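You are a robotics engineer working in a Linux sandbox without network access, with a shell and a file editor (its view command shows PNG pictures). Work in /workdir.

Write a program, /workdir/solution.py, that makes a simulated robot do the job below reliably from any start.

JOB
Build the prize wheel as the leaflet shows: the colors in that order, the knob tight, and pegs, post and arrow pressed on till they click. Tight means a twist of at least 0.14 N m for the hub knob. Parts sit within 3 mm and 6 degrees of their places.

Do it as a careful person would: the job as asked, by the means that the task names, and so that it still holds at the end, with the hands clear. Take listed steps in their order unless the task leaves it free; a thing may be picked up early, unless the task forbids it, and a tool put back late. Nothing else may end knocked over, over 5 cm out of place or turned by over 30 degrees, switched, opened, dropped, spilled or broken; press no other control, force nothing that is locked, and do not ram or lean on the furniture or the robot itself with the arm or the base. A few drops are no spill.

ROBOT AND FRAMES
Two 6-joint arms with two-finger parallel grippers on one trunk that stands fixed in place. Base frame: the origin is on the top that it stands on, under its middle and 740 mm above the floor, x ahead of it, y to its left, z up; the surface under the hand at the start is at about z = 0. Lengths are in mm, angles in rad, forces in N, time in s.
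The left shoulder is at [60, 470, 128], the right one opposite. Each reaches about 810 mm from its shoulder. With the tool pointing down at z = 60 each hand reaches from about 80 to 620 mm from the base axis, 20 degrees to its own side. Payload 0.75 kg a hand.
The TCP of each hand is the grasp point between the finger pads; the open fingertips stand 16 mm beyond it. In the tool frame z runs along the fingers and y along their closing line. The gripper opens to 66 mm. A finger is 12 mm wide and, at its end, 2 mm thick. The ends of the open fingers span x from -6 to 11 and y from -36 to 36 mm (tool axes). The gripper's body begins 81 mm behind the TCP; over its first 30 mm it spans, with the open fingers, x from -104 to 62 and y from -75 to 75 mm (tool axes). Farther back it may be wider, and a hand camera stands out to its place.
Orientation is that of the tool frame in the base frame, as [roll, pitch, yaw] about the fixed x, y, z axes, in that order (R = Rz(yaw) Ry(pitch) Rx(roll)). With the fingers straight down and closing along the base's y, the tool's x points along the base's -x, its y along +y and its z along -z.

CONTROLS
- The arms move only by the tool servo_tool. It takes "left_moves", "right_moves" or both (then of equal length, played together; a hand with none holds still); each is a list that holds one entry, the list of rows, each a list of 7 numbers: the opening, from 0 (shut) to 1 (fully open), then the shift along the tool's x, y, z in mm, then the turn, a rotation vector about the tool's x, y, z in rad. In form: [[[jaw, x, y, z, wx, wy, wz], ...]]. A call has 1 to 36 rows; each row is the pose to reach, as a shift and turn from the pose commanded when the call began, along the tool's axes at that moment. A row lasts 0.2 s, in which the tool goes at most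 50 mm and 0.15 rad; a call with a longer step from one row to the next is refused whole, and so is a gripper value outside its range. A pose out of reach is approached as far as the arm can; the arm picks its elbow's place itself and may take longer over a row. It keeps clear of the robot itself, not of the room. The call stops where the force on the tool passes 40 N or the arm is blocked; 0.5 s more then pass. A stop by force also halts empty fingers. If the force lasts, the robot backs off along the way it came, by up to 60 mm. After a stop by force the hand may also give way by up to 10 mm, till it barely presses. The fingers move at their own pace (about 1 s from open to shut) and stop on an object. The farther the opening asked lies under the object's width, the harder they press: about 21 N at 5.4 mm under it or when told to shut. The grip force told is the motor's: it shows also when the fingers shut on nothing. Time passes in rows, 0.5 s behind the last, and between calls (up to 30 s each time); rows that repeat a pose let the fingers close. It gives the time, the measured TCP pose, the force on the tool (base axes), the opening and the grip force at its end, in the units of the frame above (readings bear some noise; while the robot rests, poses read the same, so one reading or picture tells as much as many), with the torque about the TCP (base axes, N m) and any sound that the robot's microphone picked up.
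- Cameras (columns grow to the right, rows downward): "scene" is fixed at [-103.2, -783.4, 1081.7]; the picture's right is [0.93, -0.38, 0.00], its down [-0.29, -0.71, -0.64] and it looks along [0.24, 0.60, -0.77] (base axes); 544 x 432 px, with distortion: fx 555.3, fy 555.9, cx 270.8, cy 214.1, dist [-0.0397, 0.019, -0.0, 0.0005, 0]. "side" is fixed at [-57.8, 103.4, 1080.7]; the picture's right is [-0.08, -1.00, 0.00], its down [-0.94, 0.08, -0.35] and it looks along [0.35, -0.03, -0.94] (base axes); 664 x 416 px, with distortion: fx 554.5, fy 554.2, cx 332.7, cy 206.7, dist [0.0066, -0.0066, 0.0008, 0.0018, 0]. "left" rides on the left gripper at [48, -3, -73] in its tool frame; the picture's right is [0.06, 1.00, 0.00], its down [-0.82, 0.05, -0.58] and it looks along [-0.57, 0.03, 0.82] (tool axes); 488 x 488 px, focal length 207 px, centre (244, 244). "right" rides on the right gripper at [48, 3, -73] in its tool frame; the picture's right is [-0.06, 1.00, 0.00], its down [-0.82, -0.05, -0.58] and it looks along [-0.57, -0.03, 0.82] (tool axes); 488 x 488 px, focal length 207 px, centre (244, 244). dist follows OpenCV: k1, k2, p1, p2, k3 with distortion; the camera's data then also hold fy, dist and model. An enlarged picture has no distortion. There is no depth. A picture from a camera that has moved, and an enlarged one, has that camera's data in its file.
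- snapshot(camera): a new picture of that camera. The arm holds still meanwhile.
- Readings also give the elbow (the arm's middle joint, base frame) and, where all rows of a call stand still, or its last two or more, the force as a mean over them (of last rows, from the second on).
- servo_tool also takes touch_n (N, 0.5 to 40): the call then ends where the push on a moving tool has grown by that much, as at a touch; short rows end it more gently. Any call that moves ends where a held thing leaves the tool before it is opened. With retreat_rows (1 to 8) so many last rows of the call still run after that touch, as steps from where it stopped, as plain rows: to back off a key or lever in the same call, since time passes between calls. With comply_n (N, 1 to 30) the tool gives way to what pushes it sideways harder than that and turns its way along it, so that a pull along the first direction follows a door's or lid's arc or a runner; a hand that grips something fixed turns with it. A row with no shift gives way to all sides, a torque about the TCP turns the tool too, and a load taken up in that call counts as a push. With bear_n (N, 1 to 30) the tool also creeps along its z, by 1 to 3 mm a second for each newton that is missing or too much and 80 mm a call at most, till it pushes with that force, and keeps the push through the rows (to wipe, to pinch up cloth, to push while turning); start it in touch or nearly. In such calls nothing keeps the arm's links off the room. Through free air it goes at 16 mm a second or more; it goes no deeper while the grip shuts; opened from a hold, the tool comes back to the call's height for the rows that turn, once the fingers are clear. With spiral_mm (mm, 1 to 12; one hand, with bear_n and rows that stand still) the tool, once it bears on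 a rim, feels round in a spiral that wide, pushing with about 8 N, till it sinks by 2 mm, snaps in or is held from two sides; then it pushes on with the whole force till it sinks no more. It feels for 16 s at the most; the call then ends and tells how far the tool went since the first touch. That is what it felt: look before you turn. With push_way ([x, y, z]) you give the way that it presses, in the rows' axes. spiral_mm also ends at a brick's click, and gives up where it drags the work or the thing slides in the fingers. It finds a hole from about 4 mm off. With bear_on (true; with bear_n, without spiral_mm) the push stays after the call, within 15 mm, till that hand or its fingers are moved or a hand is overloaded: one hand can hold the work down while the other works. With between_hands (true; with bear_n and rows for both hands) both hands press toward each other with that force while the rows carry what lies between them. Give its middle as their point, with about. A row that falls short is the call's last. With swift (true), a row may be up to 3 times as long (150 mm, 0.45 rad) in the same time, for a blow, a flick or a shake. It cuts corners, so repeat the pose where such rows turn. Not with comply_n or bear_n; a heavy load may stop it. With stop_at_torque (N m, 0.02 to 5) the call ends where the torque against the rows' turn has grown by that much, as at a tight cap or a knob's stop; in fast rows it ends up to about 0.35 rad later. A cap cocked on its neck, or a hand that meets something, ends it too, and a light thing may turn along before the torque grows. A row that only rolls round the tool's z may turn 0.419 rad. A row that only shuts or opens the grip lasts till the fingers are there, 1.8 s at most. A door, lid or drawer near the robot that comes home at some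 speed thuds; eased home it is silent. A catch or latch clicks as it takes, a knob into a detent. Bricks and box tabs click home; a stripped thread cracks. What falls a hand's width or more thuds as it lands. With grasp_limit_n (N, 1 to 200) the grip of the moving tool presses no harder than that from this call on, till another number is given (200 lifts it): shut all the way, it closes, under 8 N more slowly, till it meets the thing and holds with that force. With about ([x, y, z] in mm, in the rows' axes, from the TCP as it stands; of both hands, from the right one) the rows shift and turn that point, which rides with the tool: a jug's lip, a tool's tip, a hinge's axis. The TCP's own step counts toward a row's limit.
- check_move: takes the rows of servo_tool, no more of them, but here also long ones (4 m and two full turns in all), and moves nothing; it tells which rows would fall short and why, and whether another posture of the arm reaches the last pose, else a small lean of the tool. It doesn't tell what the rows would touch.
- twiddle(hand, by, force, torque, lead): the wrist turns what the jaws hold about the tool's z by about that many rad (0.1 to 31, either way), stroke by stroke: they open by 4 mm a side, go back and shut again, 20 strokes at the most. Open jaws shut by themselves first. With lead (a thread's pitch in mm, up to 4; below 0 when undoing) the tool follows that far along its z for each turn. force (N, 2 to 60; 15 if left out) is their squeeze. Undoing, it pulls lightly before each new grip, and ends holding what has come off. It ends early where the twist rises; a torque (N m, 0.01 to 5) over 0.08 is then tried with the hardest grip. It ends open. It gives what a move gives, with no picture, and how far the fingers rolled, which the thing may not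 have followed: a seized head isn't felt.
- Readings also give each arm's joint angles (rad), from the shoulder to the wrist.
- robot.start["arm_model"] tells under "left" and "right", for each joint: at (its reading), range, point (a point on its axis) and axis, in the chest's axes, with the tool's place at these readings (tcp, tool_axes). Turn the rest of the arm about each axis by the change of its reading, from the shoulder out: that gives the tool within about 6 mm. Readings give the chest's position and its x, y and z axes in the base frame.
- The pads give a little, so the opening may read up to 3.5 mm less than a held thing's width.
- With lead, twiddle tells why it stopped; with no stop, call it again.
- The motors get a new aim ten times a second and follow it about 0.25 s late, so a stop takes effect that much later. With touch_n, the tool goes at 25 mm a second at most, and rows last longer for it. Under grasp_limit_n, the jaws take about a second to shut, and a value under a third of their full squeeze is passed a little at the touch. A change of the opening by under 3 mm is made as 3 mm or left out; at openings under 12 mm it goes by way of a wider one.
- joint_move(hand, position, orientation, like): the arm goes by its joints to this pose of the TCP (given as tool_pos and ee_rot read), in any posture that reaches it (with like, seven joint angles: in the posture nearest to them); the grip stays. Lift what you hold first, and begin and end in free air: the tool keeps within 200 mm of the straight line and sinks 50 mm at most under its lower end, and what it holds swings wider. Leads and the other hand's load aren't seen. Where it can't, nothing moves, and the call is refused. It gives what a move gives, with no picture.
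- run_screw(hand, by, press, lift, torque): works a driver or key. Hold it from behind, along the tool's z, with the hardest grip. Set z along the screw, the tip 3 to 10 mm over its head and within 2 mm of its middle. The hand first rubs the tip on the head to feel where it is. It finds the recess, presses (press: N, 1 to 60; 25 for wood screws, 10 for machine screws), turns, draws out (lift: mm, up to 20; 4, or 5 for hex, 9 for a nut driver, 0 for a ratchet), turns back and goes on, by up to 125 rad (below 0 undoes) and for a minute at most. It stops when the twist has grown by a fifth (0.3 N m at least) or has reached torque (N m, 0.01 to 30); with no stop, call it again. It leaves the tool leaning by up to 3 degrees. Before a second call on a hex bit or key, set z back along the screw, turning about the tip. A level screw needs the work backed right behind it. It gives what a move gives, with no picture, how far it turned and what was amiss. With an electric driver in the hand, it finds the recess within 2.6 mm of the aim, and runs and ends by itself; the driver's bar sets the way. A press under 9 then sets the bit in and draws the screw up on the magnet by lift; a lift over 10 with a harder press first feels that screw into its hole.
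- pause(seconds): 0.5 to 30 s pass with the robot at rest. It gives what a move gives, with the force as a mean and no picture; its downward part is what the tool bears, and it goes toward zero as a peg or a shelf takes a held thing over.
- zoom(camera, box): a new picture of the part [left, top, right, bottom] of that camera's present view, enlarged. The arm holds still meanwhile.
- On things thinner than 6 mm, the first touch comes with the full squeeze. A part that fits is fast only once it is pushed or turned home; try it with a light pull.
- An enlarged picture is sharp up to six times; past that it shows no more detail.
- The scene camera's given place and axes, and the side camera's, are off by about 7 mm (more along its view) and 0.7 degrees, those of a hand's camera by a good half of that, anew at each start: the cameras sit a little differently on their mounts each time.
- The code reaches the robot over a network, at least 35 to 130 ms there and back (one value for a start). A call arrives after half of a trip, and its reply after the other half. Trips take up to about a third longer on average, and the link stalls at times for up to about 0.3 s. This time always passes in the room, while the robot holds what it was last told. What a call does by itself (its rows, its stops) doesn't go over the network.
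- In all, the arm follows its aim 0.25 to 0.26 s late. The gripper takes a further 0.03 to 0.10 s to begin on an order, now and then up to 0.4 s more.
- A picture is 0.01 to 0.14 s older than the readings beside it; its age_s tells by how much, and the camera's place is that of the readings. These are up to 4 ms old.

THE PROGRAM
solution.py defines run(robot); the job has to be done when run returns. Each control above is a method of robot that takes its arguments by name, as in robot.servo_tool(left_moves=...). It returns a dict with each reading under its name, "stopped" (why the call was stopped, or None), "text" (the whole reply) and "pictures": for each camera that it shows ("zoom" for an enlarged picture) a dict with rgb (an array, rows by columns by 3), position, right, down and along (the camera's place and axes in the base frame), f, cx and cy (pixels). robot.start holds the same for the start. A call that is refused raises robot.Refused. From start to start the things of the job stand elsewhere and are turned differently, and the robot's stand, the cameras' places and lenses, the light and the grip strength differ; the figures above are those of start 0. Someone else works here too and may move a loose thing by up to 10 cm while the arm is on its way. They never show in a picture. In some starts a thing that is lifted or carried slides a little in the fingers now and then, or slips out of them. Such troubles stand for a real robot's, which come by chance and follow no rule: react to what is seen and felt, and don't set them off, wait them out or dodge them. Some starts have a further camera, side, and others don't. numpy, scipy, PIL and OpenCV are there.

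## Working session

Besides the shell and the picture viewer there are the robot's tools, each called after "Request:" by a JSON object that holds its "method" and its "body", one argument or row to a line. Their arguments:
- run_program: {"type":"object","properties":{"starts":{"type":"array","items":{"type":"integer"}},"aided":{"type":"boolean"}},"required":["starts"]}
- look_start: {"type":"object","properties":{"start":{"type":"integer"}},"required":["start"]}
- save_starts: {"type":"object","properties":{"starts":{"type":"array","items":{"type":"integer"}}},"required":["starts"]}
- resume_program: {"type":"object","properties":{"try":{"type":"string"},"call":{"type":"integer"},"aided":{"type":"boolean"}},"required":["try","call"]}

Start 0 reads:
clock: 0.0
left_tool_pos: [284.7, 212.1, 296.7]
left_ee_rot: [3.133, -0.005, 3.14]
left_force: [-0.4, 0.3, -0.9]
left_moment: [-0.06, 0.03, -0.05]
left_gripper_width: 66.0
left_grip_force: 0.2
left_joint angles: [0.855, -0.028, 0.0, 1.374, -0.002, 1.805, 0.853]
left_elbow: [94.1, 431.0, 430.1]
right_tool_pos: [286.2, -48.2, 246.8]
right_ee_rot: [-3.127, -0.007, 3.141]
right_force: [-1.9, -1.2, -1.6]
right_moment: [0.1, -0.03, 0.0]
right_gripper_width: 66.0
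right_grip_force: 0.2
right_joint angles: [1.079, 0.487, 0.0, 0.81, 0.0, 1.861, 1.077]
right_elbow: [151.0, -299.9, 365.0]
chest position: [-0.0, -0.1, 128.0]
chest axes: [[1.0, -0.0004, 0.0], [0.0004, 1.0, 0.0], [0.0, 0.0, 1.0]]
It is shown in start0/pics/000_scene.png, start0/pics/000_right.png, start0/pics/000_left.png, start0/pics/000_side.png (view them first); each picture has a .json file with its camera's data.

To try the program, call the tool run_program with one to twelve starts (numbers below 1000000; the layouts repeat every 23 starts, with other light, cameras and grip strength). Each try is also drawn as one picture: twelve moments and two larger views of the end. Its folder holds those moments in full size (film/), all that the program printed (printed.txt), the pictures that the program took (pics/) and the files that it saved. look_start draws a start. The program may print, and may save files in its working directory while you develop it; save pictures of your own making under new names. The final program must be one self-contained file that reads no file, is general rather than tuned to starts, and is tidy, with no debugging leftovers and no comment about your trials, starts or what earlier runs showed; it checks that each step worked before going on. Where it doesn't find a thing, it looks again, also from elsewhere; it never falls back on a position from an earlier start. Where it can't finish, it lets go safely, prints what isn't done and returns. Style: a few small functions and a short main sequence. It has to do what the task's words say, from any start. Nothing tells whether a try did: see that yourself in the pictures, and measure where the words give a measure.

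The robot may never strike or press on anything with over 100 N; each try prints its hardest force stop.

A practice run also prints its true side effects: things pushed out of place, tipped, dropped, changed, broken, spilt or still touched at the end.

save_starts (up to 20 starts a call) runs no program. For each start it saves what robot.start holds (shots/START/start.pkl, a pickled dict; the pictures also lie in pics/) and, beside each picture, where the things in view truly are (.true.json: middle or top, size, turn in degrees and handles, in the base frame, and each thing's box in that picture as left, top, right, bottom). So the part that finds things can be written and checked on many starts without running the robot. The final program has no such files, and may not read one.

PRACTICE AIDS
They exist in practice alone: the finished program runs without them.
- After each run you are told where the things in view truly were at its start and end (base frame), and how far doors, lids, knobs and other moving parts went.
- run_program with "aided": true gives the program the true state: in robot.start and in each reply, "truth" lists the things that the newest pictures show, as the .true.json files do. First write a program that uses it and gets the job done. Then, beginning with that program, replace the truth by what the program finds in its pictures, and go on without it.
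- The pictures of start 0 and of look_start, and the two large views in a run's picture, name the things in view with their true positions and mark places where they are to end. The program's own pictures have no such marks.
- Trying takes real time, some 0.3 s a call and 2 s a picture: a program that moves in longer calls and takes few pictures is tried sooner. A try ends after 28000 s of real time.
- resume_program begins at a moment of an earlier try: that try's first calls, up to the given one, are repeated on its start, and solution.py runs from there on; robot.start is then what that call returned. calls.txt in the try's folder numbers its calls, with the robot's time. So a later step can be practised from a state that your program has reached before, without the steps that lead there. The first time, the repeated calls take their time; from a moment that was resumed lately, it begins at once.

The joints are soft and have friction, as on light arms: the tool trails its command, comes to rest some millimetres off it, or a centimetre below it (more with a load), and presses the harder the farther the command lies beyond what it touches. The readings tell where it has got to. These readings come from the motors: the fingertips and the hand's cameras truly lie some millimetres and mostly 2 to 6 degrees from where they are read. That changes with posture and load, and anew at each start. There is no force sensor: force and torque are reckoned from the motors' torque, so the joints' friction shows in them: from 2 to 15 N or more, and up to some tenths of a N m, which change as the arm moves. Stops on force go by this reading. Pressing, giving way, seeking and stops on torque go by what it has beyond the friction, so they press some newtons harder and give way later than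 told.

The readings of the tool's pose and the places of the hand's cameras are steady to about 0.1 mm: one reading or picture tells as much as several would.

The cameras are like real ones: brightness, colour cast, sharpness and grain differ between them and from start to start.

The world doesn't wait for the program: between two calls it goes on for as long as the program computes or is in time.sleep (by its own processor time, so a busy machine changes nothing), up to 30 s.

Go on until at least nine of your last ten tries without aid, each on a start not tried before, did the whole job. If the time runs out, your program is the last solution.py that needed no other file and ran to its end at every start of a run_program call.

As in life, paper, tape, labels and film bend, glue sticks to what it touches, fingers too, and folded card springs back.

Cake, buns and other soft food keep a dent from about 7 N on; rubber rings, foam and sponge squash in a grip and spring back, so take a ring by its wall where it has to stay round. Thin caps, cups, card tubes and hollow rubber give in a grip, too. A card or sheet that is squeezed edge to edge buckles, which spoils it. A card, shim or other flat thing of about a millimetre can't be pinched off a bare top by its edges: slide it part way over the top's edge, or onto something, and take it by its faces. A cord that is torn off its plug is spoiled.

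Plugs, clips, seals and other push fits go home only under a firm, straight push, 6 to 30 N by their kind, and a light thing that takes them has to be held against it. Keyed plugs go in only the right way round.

```bash
cd /workdir; ls -laR . | head -60; nproc; free -g; python3 -c "import cv2, numpy, scipy; print(cv2.__version__, numpy.__version__, scipy.__version__)"
```

```text
.:
total 16
drwxr-xr-x  4 agent agent 4096 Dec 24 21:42 .
drwxr-xr-x 22 root  root  4096 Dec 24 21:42 ..
drwxr-xr-x  2 agent agent 4096 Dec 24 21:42 pics
drwxr-xr-x  3 agent agent 4096 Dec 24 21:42 start0

./pics:
total 8
drwxr-xr-x 2 agent agent 4096 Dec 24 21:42 .
drwxr-xr-x 4 agent agent 4096 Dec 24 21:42 ..

./start0:
total 12
drwxr-xr-x 3 agent agent 4096 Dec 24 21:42 .
drwxr-xr-x 4 agent agent 4096 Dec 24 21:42 ..
drwxr-xr-x 2 agent agent 4096 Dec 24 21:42 pics

./start0/pics:
total 1424
drwxr-xr-x 2 agent agent   4096 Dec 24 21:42 .
drwxr-xr-x 3 agent agent   4096 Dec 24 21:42 ..
-rw-r--r-- 1 agent agent    194 Jan  1  1970 000_left.json
-rw-r--r-- 1 agent agent 292974 Jan  1  1970 000_left.png
-rw-r--r-- 1 agent agent    197 Jan  1  1970 000_right.json
-rw-r--r-- 1 agent agent 314275 Jan  1  1970 000_right.png
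-rw-r--r-- 1 agent agent    272 Jan  1  1970 000_scene.json
-rw-r--r-- 1 agent agent 383939 Jan  1  1970 000_scene.png
-rw-r--r-- 1 agent agent    273 Jan  1  1970 000_side.json
-rw-r--r-- 1 agent agent 438122 Jan  1  1970 000_side.png
2
               total        used        free      shared  buff/cache   available
Mem:               3           0           3           0           0           3
Swap:              0           0           0
4.12.0 2.3.5 1.16.1
```

View /workdir/start0/pics/000_scene.png

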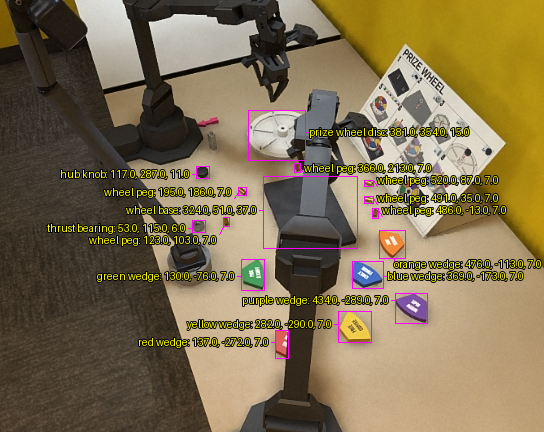

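View /workdir/start0/pics/000_side.png

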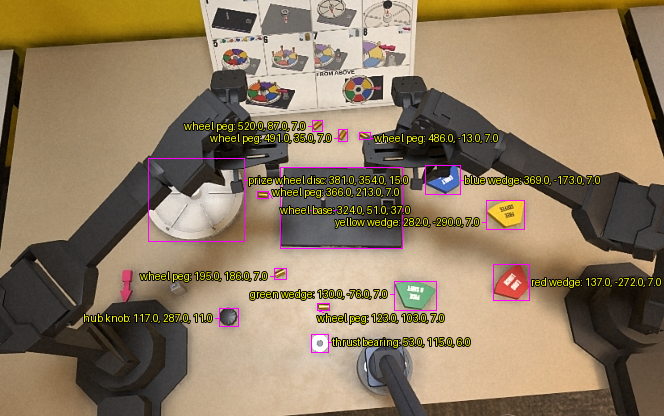

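View /workdir/start0/pics/000_left.png

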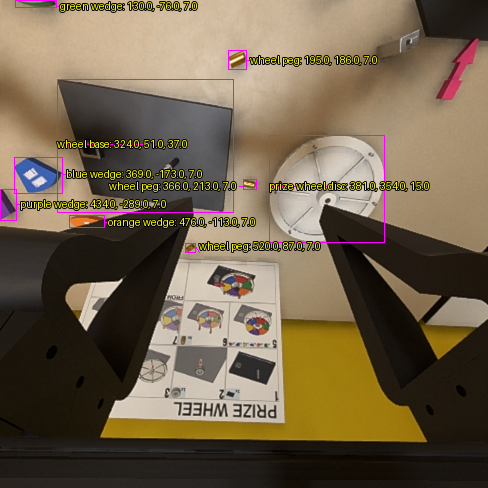

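View /workdir/start0/pics/000_right.png

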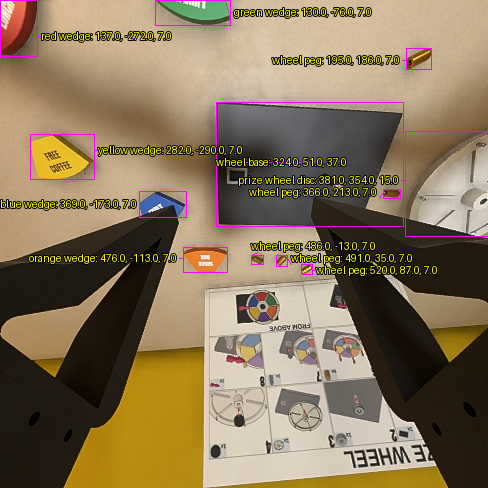

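Request:
{"method": "save_starts", "body": {
  "starts": [0,1,2,3,4,5,6,7,8,9,10,11]
}}

```text
shots/0: start.pkl, pics/000_scene.true.json, pics/000_right.true.json, pics/000_left.true.json, pics/000_side.true.json
shots/1: start.pkl, pics/000_scene.true.json, pics/000_right.true.json, pics/000_left.true.json, pics/000_side.true.json
shots/2: start.pkl, pics/000_scene.true.json, pics/000_right.true.json, pics/000_left.true.json, pics/000_side.true.json
shots/3: start.pkl, pics/000_scene.true.json, pics/000_right.true.json, pics/000_left.true.json, pics/000_side.true.json
shots/4: start.pkl, pics/000_scene.true.json, pics/000_right.true.json, pics/000_left.true.json, pics/000_side.true.json
shots/5: start.pkl, pics/000_scene.true.json, pics/000_right.true.json, pics/000_left.true.json, pics/000_side.true.json
shots/6: start.pkl, pics/000_scene.true.json, pics/000_right.true.json, pics/000_left.true.json, pics/000_side.true.json
shots/7: start.pkl, pics/000_scene.true.json, pics/000_right.true.json, pics/000_left.true.json, pics/000_side.true.json
shots/8: start.pkl, pics/000_scene.true.json, pics/000_right.true.json, pics/000_left.true.json, pics/000_side.true.json
shots/9: start.pkl, pics/000_scene.true.json, pics/000_right.true.json, pics/000_left.true.json, pics/000_side.true.json
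shots/10: start.pkl, pics/000_scene.true.json, pics/000_right.true.json, pics/000_left.true.json, pics/000_side.true.json
shots/11: start.pkl, pics/000_scene.true.json, pics/000_right.true.json, pics/000_left.true.json, pics/000_side.true.json
```

```bash
cd /workdir; cat start0/pics/*.json; ls -R shots | head -40
```

```text
{"position": [237.3, 209.2, 369.6], "right": [-0.0587, 0.9982, 0.0082], "down": [0.8198, 0.0436, 0.571], "along": [0.5696, 0.0403, -0.8209], "f": 207.0, "cx": 244.0, "cy": 244.0, "age_s": 0.031}{"position": [238.9, -45.2, 319.0], "right": [0.0593, 0.9981, -0.0144], "down": [0.8204, -0.0405, 0.5704], "along": [0.5688, -0.0457, -0.8213], "f": 207.0, "cx": 244.0, "cy": 244.0, "age_s": 0.027}{"position": [-103.2, -783.4, 1081.7], "right": [0.9252, -0.3796, 0.0], "down": [-0.2904, -0.7078, -0.644], "along": [0.2444, 0.5958, -0.7651], "f": 555.3, "cx": 270.8, "cy": 214.1, "fy": 555.9, "dist": [-0.0397, 0.019, -0.0, 0.0005, 0], "model": "radial", "age_s": 0.049}{"position": [-57.8, 103.4, 1080.7], "right": [-0.0803, -0.9968, 0.0], "down": [-0.935, 0.0753, -0.3466], "along": [0.3454, -0.0278, -0.938], "f": 554.5, "cx": 332.7, "cy": 206.7, "fy": 554.2, "dist": [0.0066, -0.0066, 0.0008, 0.0018, 0], "model": "radial", "age_s": 0.046}shots:
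0
1
10
11
2
3
4
5
6
7
8
9

shots/0:
pics
start.pkl

shots/0/pics:
000_left.json
000_left.png
000_left.true.json
000_right.json
000_right.png
000_right.true.json
000_scene.json
000_scene.png
000_scene.true.json
000_side.json
000_side.png
000_side.true.json

shots/1:
pics
start.pkl

shots/1/pics:
000_left.json
000_left.png
000_left.true.json
```

```bash
cd /workdir; cat shots/0/pics/000_scene.true.json; echo; cat shots/0/pics/000_left.true.json; echo; python3 -c "
import pickle
d=pickle.load(open('shots/0/start.pkl','rb'))
for k,v in d.items():
    if k=='pictures':
        for c,p in v.items(): print(c,{a:(b.shape if a=='rgb' else b) for a,b in p.items()})
    else: print(k,':',v)
"
```

```text
{"time_s": 0.0, "things": [{"name": "wheel base", "centre": [324.0, 51.0, 37.0], "size": [245.0, 170.0, 73.0], "yaw": -95.0, "tilt": 0, "foot_top_z": [0.0, 73.0], "box": [263, 176, 357, 248]}, {"name": "thrust bearing", "centre": [53.0, 115.0, 6.0], "size": [32.0, 32.0, 12.0], "yaw": -16.0, "tilt": 0, "foot_top_z": [0.0, 12.0], "box": [192, 220, 205, 232]}, {"name": "prize wheel disc", "centre": [381.0, 354.0, 15.0], "size": [204.0, 204.0, 30.0], "yaw": -94.0, "tilt": 0, "foot_top_z": [0.0, 30.0], "box": [248, 110, 305, 160]}, {"name": "red wedge", "centre": [137.0, -272.0, 7.0], "size": [81.0, 51.0, 14.0], "yaw": 130.0, "tilt": 0, "foot_top_z": [0.0, 14.0], "box": [275, 330, 288, 358]}, {"name": "blue wedge", "centre": [369.0, -173.0, 7.0], "size": [81.0, 51.0, 14.0], "yaw": 117.0, "tilt": 0, "foot_top_z": [0.0, 14.0], "box": [352, 261, 383, 288]}, {"name": "yellow wedge", "centre": [282.0, -290.0, 7.0], "size": [81.0, 51.0, 14.0], "yaw": 101.0, "tilt": 0, "foot_top_z": [0.0, 14.0], "box": [338, 311, 371, 342]}, {"name": "purple wedge", "centre": [434.0, -289.0, 7.0], "size": [81.0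, 51.0, 14.0], "yaw": -62.0, "tilt": 0, "foot_top_z": [0.0, 14.0], "box": [395, 293, 427, 323]}, {"name": "orange wedge", "centre": [476.0, -113.0, 7.0], "size": [81.0, 51.0, 14.0], "yaw": -95.0, "tilt": 0, "foot_top_z": [0.0, 14.0], "box": [379, 230, 405, 258]}, {"name": "green wedge", "centre": [130.0, -76.0, 7.0], "size": [81.0, 51.0, 14.0], "yaw": 77.0, "tilt": 0, "foot_top_z": [0.0, 14.0], "box": [241, 259, 264, 290]}, {"name": "wheel peg", "centre": [195.0, 186.0, 7.0], "size": [13.0, 13.0, 22.0], "yaw": 112.0, "tilt": 90, "foot_top_z": [0.0, 13.0], "box": [238, 187, 246, 195]}, {"name": "wheel peg", "centre": [123.0, 103.0, 7.0], "size": [13.0, 13.0, 22.0], "yaw": 83.0, "tilt": 90, "foot_top_z": [0.0, 13.0], "box": [223, 217, 229, 226]}, {"name": "wheel peg", "centre": [486.0, -13.0, 7.0], "size": [13.0, 13.0, 22.0], "yaw": 56.0, "tilt": 90, "foot_top_z": [0.0, 13.0], "box": [372, 208, 378, 218]}, {"name": "wheel peg", "centre": [366.0, 213.0, 7.0], "size": [13.0, 13.0, 22.0], "yaw": 80.0, "tilt": 90, "foot_top_z": [0.0, 13.0], "box": [294, 163, 300, 172]}, {"name": "wheel peg", "centre": [520.0, 87.0, 7.0], "size": [13.0, 13.0, 22.0], "yaw": -51.0, "tilt": 90, "foot_top_z": [0.0, 13.0], "box": [364, 180, 373, 186]}, {"name": "wheel peg", "centre": [491.0, 35.0, 7.0], "size": [13.0, 13.0, 22.0], "yaw": 142.0, "tilt": 90, "foot_top_z": [0.0, 13.0], "box": [364, 196, 373, 203]}, {"name": "hub knob", "centre": [117.0, 287.0, 11.0], "size": [34.0, 34.0, 22.0], "yaw": -166.0, "tilt": 0, "foot_top_z": [0.0, 22.0], "box": [196, 166, 209, 178]}]}
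{"time_s": 0.0, "things": [{"name": "wheel base", "centre": [324.0, 51.0, 37.0], "size": [245.0, 170.0, 73.0], "yaw": -95.0, "tilt": 0, "foot_top_z": [0.0, 73.0], "box": [57, 79, 233, 212]}, {"name": "thrust bearing", "centre": [53.0, 115.0, 6.0], "size": [32.0, 32.0, 12.0], "yaw": -16.0, "tilt": 0, "foot_top_z": [0.0, 12.0]}, {"name": "prize wheel disc", "centre": [381.0, 354.0, 15.0], "size": [204.0, 204.0, 30.0], "yaw": -94.0, "tilt": 0, "foot_top_z": [0.0, 30.0], "box": [269, 135, 384, 242]}, {"name": "red wedge", "centre": [137.0, -272.0, 7.0], "size": [81.0, 51.0, 14.0], "yaw": 130.0, "tilt": 0, "foot_top_z": [0.0, 14.0]}, {"name": "blue wedge", "centre": [369.0, -173.0, 7.0], "size": [81.0, 51.0, 14.0], "yaw": 117.0, "tilt": 0, "foot_top_z": [0.0, 14.0], "box": [14, 157, 62, 193]}, {"name": "yellow wedge", "centre": [282.0, -290.0, 7.0], "size": [81.0, 51.0, 14.0], "yaw": 101.0, "tilt": 0, "foot_top_z": [0.0, 14.0]}, {"name": "purple wedge", "centre": [434.0, -289.0, 7.0], "size": [81.0, 51.0, 14.0], "yaw": -62.0, "tilt": 0, "foot_top_z": [0.0, 14.0], "box": [0, 189, 16, 220]}, {"name": "orange wedge", "centre": [476.0, -113.0, 7.0], "size": [81.0, 51.0, 14.0], "yaw": -95.0, "tilt": 0, "foot_top_z": [0.0, 14.0], "box": [69, 215, 104, 227]}, {"name": "green wedge", "centre": [130.0, -76.0, 7.0], "size": [81.0, 51.0, 14.0], "yaw": 77.0, "tilt": 0, "foot_top_z": [0.0, 14.0], "box": [15, 0, 56, 7]}, {"name": "wheel peg", "centre": [195.0, 186.0, 7.0], "size": [13.0, 13.0, 22.0], "yaw": 112.0, "tilt": 90, "foot_top_z": [0.0, 13.0], "box": [228, 50, 246, 69]}, {"name": "wheel peg", "centre": [123.0, 103.0, 7.0], "size": [13.0, 13.0, 22.0], "yaw": 83.0, "tilt": 90, "foot_top_z": [0.0, 13.0]}, {"name": "wheel peg", "centre": [486.0, -13.0, 7.0], "size": [13.0, 13.0, 22.0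], "yaw": 56.0, "tilt": 90, "foot_top_z": [0.0, 13.0]}, {"name": "wheel peg", "centre": [366.0, 213.0, 7.0], "size": [13.0, 13.0, 22.0], "yaw": 80.0, "tilt": 90, "foot_top_z": [0.0, 13.0], "box": [243, 179, 256, 189]}, {"name": "wheel peg", "centre": [520.0, 87.0, 7.0], "size": [13.0, 13.0, 22.0], "yaw": -51.0, "tilt": 90, "foot_top_z": [0.0, 13.0], "box": [185, 243, 195, 252]}, {"name": "wheel peg", "centre": [491.0, 35.0, 7.0], "size": [13.0, 13.0, 22.0], "yaw": 142.0, "tilt": 90, "foot_top_z": [0.0, 13.0]}, {"name": "hub knob", "centre": [117.0, 287.0, 11.0], "size": [34.0, 34.0, 22.0], "yaw": -166.0, "tilt": 0, "foot_top_z": [0.0, 22.0]}]}
stopped : None
text : clock: 0.0
left_tool_pos: [284.7, 212.1, 296.7]
left_ee_rot: [3.133, -0.005, 3.14]
left_force: [-0.4, 0.3, -0.9]
left_moment: [-0.06, 0.03, -0.05]
left_gripper_width: 66.0
left_grip_force: 0.2
left_joint angles: [0.855, -0.028, 0.0, 1.374, -0.002, 1.805, 0.853]
left_elbow: [94.1, 431.0, 430.1]
right_tool_pos: [286.2, -48.2, 246.8]
right_ee_rot: [-3.127, -0.007, 3.141]
right_force: [-1.9, -1.2, -1.6]
right_moment: [0.1, -0.03, 0.0]
right_gripper_width: 66.0
right_grip_force: 0.2
right_joint angles: [1.079, 0.487, 0.0, 0.81, 0.0, 1.861, 1.077]
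right_elbow: [151.0, -299.9, 365.0]
chest position: [-0.0, -0.1, 128.0]
chest axes: [[1.0, -0.0004, 0.0], [0.0004, 1.0, 0.0], [0.0, 0.0, 1.0]]
clock : 0.0
left_tool_pos : [284.7, 212.1, 296.7]
left_ee_rot : [3.133, -0.005, 3.14]
left_force : [-0.4, 0.3, -0.9]
left_moment : [-0.06, 0.03, -0.05]
left_gripper_width : 66.0
left_grip_force : 0.2
left_joint angles : [0.855, -0.028, 0.0, 1.374, -0.002, 1.805, 0.853]
left_elbow : [94.1, 431.0, 430.1]
right_tool_pos : [286.2, -48.2, 246.8]
right_ee_rot : [-3.127, -0.007, 3.141]
right_force : [-1.9, -1.2, -1.6]
right_moment : [0.1, -0.03, 0.0]
right_gripper_width : 66.0
right_grip_force : 0.2
right_joint angles : [1.079, 0.487, 0.0, 0.81, 0.0, 1.861, 1.077]
right_elbow : [151.0, -299.9, 365.0]
chest position : [-0.0, -0.1, 128.0]
chest axes : [[1.0, -0.0004, 0.0], [0.0004, 1.0, 0.0], [0.0, 0.0, 1.0]]
scene {'position': array([-103.2, -783.4, 1081.7]), 'right': array([ 0.9252, -0.3796,  0.    ]), 'down': array([-0.2904, -0.7078, -0.644 ]), 'along': array([ 0.2444,  0.5958, -0.7651]), 'f': 555.3, 'cx': 270.8, 'cy': 214.1, 'fy': 555.9, 'dist': array([-0.0397,  0.019 , -0.    ,  0.0005,  0.    ]), 'model': 'radial', 'age_s': 0.049, 'rgb': (432, 544, 3)}
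right {'position': array([238.9, -45.2, 319. ]), 'right': array([ 0.0593,  0.9981, -0.0144]), 'down': array([ 0.8204, -0.0405,  0.5704]), 'along': array([ 0.5688, -0.0457, -0.8213]), 'f': 207.0, 'cx': 244.0, 'cy': 244.0, 'age_s': 0.027, 'rgb': (488, 488, 3)}
left {'position': array([237.3, 209.2, 369.6]), 'right': array([-0.0587,  0.9982,  0.0082]), 'down': array([0.8198, 0.0436, 0.571 ]), 'along': array([ 0.5696,  0.0403, -0.8209]), 'f': 207.0, 'cx': 244.0, 'cy': 244.0, 'age_s': 0.031, 'rgb': (488, 488, 3)}
side {'position': array([ -57.8,  103.4, 1080.7]), 'right': array([-0.0803, -0.9968,  0.    ]), 'down': array([-0.935 ,  0.0753, -0.3466]), 'along': array([ 0.3454, -0.0278, -0.938 ]), 'f': 554.5, 'cx': 332.7, 'cy': 206.7, 'fy': 554.2, 'dist': array([ 0.0066, -0.0066,  0.0008,  0.0018,  0.    ]), 'model': 'radial', 'age_s': 0.046, 'rgb': (416, 664, 3)}
arm_model : {'left': {'at': [0.85521, -0.02758, 0.0, 1.37375, -0.00087, 1.80537, 0.85364], 'range': [[-3.05433, 3.05433], [-1.81514, 1.22173], [0.0, 0.0], [0.03491, 3.10669], [-3.05433, 3.05433], [-1.8326, 2.19911], [-3.05433, 3.05433]], 'point': [[60.0, 470.0, -48.0], [60.0, 470.0, 0.0], [60.0, 470.0, 0.0], [93.6, 431.3, 301.6], [221.5, 284.2, 346.1], [285.5, 210.6, 368.4], [284.9, 211.5, 263.7]], 'axis': [[0.0, 0.0, -1.0], [0.7547, 0.6561, 0.0], [0.0, 0.0, 0.0], [0.7547, 0.6561, 0.0], [-0.6396, 0.7357, -0.2229], [0.7546, 0.6562, 0.0009], [0.0058, -0.008, 1.0]], 'slides': [False, False, False, False, False, False, False], 'tcp': [284.4, 212.2, 168.7], 'tool_axes': [[-1.0, 0.0005, 0.005], [0.0005, 1.0, 0.008], [-0.005, 0.008, -1.0]]}, 'right': {'at': [1.07896, 0.48677, 0.0, 0.81036, -0.00035, 1.85965, 1.07722], 'range': [[-3.05433, 3.05433], [-1.81514, 1.22173], [0.0, 0.0], [0.03491, 3.10669], [-3.05433, 3.05433], [-1.8326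, 2.19911], [-3.05433, 3.05433]], 'point': [[60.0, -470.0, -48.0], [60.0, -470.0, 0.0], [60.0, -470.0, 0.0], [151.1, -299.9, 237.3], [242.1, -130.2, 291.4], [287.5, -45.3, 318.4], [286.8, -46.7, 213.7]], 'axis': [[0.0, 0.0, 1.0], [-0.8815, 0.4722, 0.0], [0.0, 0.0, 0.0], [-0.8815, 0.4722, 0.0], [0.4547, 0.8487, 0.2702], [-0.8814, 0.4723, -0.0003], [-0.007, -0.0136, -0.9999]], 'slides': [False, False, False, False, False, False, False], 'tcp': [286.2, -48.0, 118.7], 'tool_axes': [[-1.0, -0.0009, 0.0062], [-0.001, 0.9999, -0.0136], [-0.0062, -0.0136, -0.9999]]}}
```

```bash
cd /workdir; cat > solution.py <<'EOF'
import numpy as np
def run(robot):
    print(robot.start.keys())
    if 'truth' in robot.start: print(robot.start['truth'])
    for cam, box in [('side',[200,0,430,120]),('side',[205,0,320,60]),('side',[310,0,425,60]),('side',[205,30,320,115]),('side',[310,30,425,115]),('scene',[350,40,510,240]),
                     ('right',[195,275,440,488]),('right',[195,275,320,380]),('right',[195,370,320,470]),('right',[300,370,425,470]),('right',[300,275,425,380]),
                     ('side',[100,255,200,315]),('left',[370,20,488,110]),('right',[210,95,410,235]),('left',[262,130,390,245])]:
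        r=robot.zoom(camera=cam, box=box)
        p=r['pictures']['zoom']
        print(cam,box,r['text'][:300],{k:(v.shape if k=='rgb' else v) for k,v in p.items()})
EOF
```

```text
(no output)
```

Request:
{"method": "run_program", "body": {
  "starts": [0],
  "aided": true
}}

```text
start 0: the program ran to its end; ended at 1 s after 15 calls; force stops 0; side effects: none; picture: runs/002_start0/film.png
truly, at the start (base frame, mm): wheel base middle [324.0, 51.0, 37.0], turned -95.0 degrees; thrust bearing middle [53.0, 115.0, 6.0], turned -16.0 degrees; prize wheel disc middle [381.0, 354.0, 15.0], turned -94.0 degrees; red wedge middle [137.0, -272.0, 7.0], turned 130.0 degrees; blue wedge middle [369.0, -173.0, 7.0], turned 117.0 degrees; yellow wedge middle [282.0, -290.0, 7.0], turned 101.0 degrees; purple wedge middle [434.0, -289.0, 7.0], turned -62.0 degrees; orange wedge middle [476.0, -113.0, 7.0], turned -95.0 degrees; green wedge middle [130.0, -76.0, 7.0], turned 77.0 degrees; wheel peg middle [195.0, 186.0, 7.0], turned 112.0 degrees; wheel peg middle [123.0, 103.0, 7.0], turned 83.0 degrees; wheel peg middle [486.0, -13.0, 7.0], turned 56.0 degrees; wheel peg middle [366.0, 213.0, 7.0], turned 80.0 degrees; wheel peg middle [520.0, 87.0, 7.0], turned -51.0 degrees; wheel peg middle [491.0, 35.0, 7.0], turned 142.0 degrees; hub knob middle [117.0, 287.0, 11.0], turned -166.0 degrees
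truly, at the end (base frame, mm): wheel base middle [324.0, 51.0, 37.0], turned -95.0 degrees; thrust bearing middle [53.0, 115.0, 6.0], turned -16.0 degrees; prize wheel disc middle [381.0, 354.0, 15.0], turned -94.0 degrees; red wedge middle [137.0, -272.0, 7.0], turned 130.0 degrees; blue wedge middle [369.0, -173.0, 7.0], turned 117.0 degrees; yellow wedge middle [282.0, -290.0, 7.0], turned 101.0 degrees; purple wedge middle [434.0, -289.0, 7.0], turned -62.0 degrees; orange wedge middle [476.0, -113.0, 7.0], turned -95.0 degrees; green wedge middle [130.0, -76.0, 7.0], turned 77.0 degrees; wheel peg middle [195.0, 186.0, 7.0], turned 112.0 degrees; wheel peg middle [123.0, 103.0, 7.0], turned 83.0 degrees; wheel peg middle [486.0, -13.0, 7.0], turned 56.0 degrees; wheel peg middle [366.0, 213.0, 7.0], turned 80.0 degrees; wheel peg middle [520.0, 87.0, 7.0], turned -51.0 degrees; wheel peg middle [491.0, 35.0, 7.0], turned 142.0 degrees; hub knob middle [117.0, 287.0, 11.0], turned -166.0 degrees
318.9]), 'right': array([ 0.059 ,  0.9982, -0.0141]), 'down': array([ 0.8203, -0.0404,  0.5705]), 'along': array([ 0.5689, -0.0453, -0.8212]), 'f': 808.1, 'cx': 191.3, 'cy': -82.0, 'age_s': 0.046, 'rgb': (488, 488, 3)}
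right [195, 370, 320, 470] 3.90 times; it has an f, cx and cy of its own {'position': array([238.9, -45.1, 318.9]), 'right': array([ 0.059 ,  0.9982, -0.0141]), 'down': array([ 0.8203, -0.0404,  0.5705]), 'along': array([ 0.5689, -0.0453, -0.8212]), 'f': 808.1, 'cx': 191.3, 'cy': -443.1, 'age_s': 0.039, 'rgb': (488, 488, 3)}
right [300, 370, 425, 470] 3.90 times; it has an f, cx and cy of its own {'position': array([238.9, -45.1, 318.9]), 'right': array([ 0.059 ,  0.9982, -0.0141]), 'down': array([ 0.8203, -0.0404,  0.5705]), 'along': array([ 0.5689, -0.0453, -0.8212]), 'f': 808.1, 'cx': -218.6, 'cy': -443.1, 'age_s': 0.043, 'rgb': (488, 488, 3)}
right [300, 275, 425, 380] 3.90 times; it has an f, cx and cy of its own {'position': array([238.9, -45.1, 318.9]), 'right': array([ 0.059 ,  0.9982, -0.0142]), 'down': array([ 0.8204, -0.0404,  0.5705]), 'along': array([ 0.5689, -0.0453, -0.8212]), 'f': 808.1, 'cx': -218.6, 'cy': -82.0, 'age_s': 0.022, 'rgb': (488, 488, 3)}
side [100, 255, 200, 315] 6.63 times; it has an f, cx and cy of its own {'position': array([ -57.8,  103.4, 1080.7]), 'right': array([-0.0803, -0.9968,  0.    ]), 'down': array([-0.935 ,  0.0753, -0.3466]), 'along': array([ 0.3454, -0.0278, -0.938 ]), 'f': 3675.1, 'cx': 1544.1, 'cy': -311.6, 'age_s': 0.021, 'rgb': (415, 664, 3)}
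left [370, 20, 488, 110] 4.14 times; it has an f, cx and cy of its own {'position': array([237.3, 209.2, 369.5]), 'right': array([-0.0591,  0.9982,  0.0077]), 'down': array([0.8195, 0.0441, 0.5713]), 'along': array([ 0.5699,  0.0401, -0.8207]), 'f': 856.0, 'cx': -521.1, 'cy': 984.3, 'age_s': 0.042, 'rgb': (488, 488, 3)}
right [210, 95, 410, 235] 2.44 times; it has an f, cx and cy of its own {'position': array([239. , -45.1, 318.9]), 'right': array([ 0.059 ,  0.9982, -0.0142]), 'down': array([ 0.8204, -0.0404,  0.5704]), 'along': array([ 0.5688, -0.0453, -0.8213]), 'f': 505.1, 'cx': 83.0, 'cy': 436.8, 'age_s': 0.042, 'rgb': (488, 488, 3)}
left [262, 130, 390, 245] 3.81 times; it has an f, cx and cy of its own {'position': array([237.3, 209.2, 369.5]), 'right': array([-0.0591,  0.9982,  0.0077]), 'down': array([0.8196, 0.0441, 0.5713]), 'along': array([ 0.5699,  0.0402, -0.8207]), 'f': 789.2, 'cx': -68.6, 'cy': 459.4, 'age_s': 0.049, 'rgb': (488, 488, 3)}
```

```bash
cd /workdir; ls -R runs/002_start0 | head -90; head -c 1500 runs/002_start0/printed.txt; cat runs/002_start0/calls.txt
```

```text
runs/002_start0:
calls.txt
film
film.png
pics
printed.txt
solution.py

runs/002_start0/film:
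00_0s.png
01_0s.png
02_0s.png
03_0s.png
04_0s.png
05_0s.png
06_1s.png
07_1s.png
08_1s.png
09_1s.png
10_1s.png
11_1s.png

runs/002_start0/pics:
000_left.json
000_left.png
000_right.json
000_right.png
000_scene.json
000_scene.png
000_side.json
000_side.png
001_zoom.json
001_zoom.png
002_zoom.json
002_zoom.png
003_zoom.json
003_zoom.png
004_zoom.json
004_zoom.png
005_zoom.json
005_zoom.png
006_zoom.json
006_zoom.png
007_zoom.json
007_zoom.png
008_zoom.json
008_zoom.png
009_zoom.json
009_zoom.png
010_zoom.json
010_zoom.png
011_zoom.json
011_zoom.png
012_zoom.json
012_zoom.png
013_zoom.json
013_zoom.png
014_zoom.json
014_zoom.png
015_zoom.json
015_zoom.png
dict_keys(['stopped', 'text', 'clock', 'left_tool_pos', 'left_ee_rot', 'left_force', 'left_moment', 'left_gripper_width', 'left_grip_force', 'left_joint angles', 'left_elbow', 'right_tool_pos', 'right_ee_rot', 'right_force', 'right_moment', 'right_gripper_width', 'right_grip_force', 'right_joint angles', 'right_elbow', 'chest position', 'chest axes', 'truth', 'pictures', 'arm_model'])
[{'name': 'wheel base', 'centre': [324.0, 51.0, 37.0], 'size': [245.0, 170.0, 73.0], 'yaw': -95.0, 'tilt': 0, 'foot_top_z': [0.0, 73.0]}, {'name': 'thrust bearing', 'centre': [53.0, 115.0, 6.0], 'size': [32.0, 32.0, 12.0], 'yaw': -16.0, 'tilt': 0, 'foot_top_z': [0.0, 12.0]}, {'name': 'prize wheel disc', 'centre': [381.0, 354.0, 15.0], 'size': [204.0, 204.0, 30.0], 'yaw': -94.0, 'tilt': 0, 'foot_top_z': [0.0, 30.0]}, {'name': 'red wedge', 'centre': [137.0, -272.0, 7.0], 'size': [81.0, 51.0, 14.0], 'yaw': 130.0, 'tilt': 0, 'foot_top_z': [0.0, 14.0]}, {'name': 'blue wedge', 'centre': [369.0, -173.0, 7.0], 'size': [81.0, 51.0, 14.0], 'yaw': 117.0, 'tilt': 0, 'foot_top_z': [0.0, 14.0]}, {'name': 'yellow wedge', 'centre': [282.0, -290.0, 7.0], 'size':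 [81.0, 51.0, 14.0], 'yaw': 101.0, 'tilt': 0, 'foot_top_z': [0.0, 14.0]}, {'name': 'purple wedge', 'centre': [434.0, -289.0, 7.0], 'size': [81.0, 51.0, 14.0], 'yaw': -62.0, 'tilt': 0, 'foot_top_z': [0.0, 14.0]}, {'name': 'orange wedge', 'centre': [476.0, -113.0, 7.0], 'size': [81.0, 51.0, 14.0], 'yaw': -95.0, 'tilt': 0, 'foot_top_z': [0.0, 14.0]}, {'name'1 0.1 s zoom
2 0.2 s zoom
3 0.3 s zoom
4 0.3 s zoom
5 0.4 s zoom
6 0.5 s zoom
7 0.6 s zoom
8 0.6 s zoom
9 0.7 s zoom
10 0.8 s zoom
11 0.8 s zoom
12 0.9 s zoom
13 1.0 s zoom
14 1.1 s zoom
15 1.1 s zoom
```

View /workdir/runs/002_start0/pics/006_zoom.png

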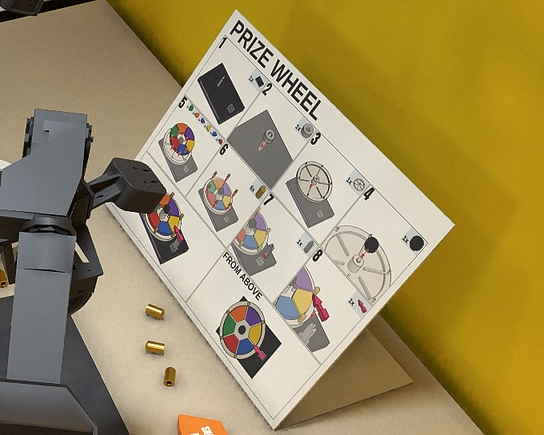

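```bash
cd /workdir; mkdir -p tmp; cat > mont.py <<'EOF'
import sys, cv2, numpy as np
def montage(files, out, cols=3, size=488, rot=False, label=True):
    ims=[]
    for f in files:
        im=cv2.imread(f) if isinstance(f,str) else f
        if rot: im=im[::-1,::-1]
        s=size/max(im.shape[:2]); im=cv2.resize(im,None,fx=s,fy=s,interpolation=cv2.INTER_AREA if s<1 else cv2.INTER_CUBIC)
        c=np.zeros((size,size,3),np.uint8); c[:im.shape[0],:im.shape[1]]=im[:size,:size]
        if label and isinstance(f,str): cv2.putText(c,'/'.join(f.split('/')[-3:]).replace('/pics','')[-40:],(3,12),0,0.42,(0,255,255),1)
        ims.append(c)
    while len(ims)%cols: ims.append(np.zeros_like(ims[0]))
    cv2.imwrite(out,np.vstack([np.hstack(ims[i:i+cols]) for i in range(0,len(ims),cols)]))
if __name__=='__main__':
    import argparse
    a=argparse.ArgumentParser(); a.add_argument('out'); a.add_argument('files',nargs='+'); a.add_argument('-c',type=int,default=3); a.add_argument('-s',type=int,default=488); a.add_argument('-r',action='store_true')
    a=a.parse_args(); montage(a.files,a.out,a.c,a.s,a.r)
EOF
P=runs/002_start0/pics; python3 mont.py tmp/a.png $P/002_zoom.png $P/003_zoom.png $P/004_zoom.png $P/005_zoom.png -c 2 -s 664; python3 mont.py tmp/b.png $P/010_zoom.png $P/009_zoom.png $P/011_zoom.png $P/008_zoom.png -c 2 -s 600 -r;  python3 mont.py tmp/c.png $P/012_zoom.png $P/013_zoom.png $P/014_zoom.png $P/015_zoom.png -c 2 -s 600
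```

```text
(no output)
```

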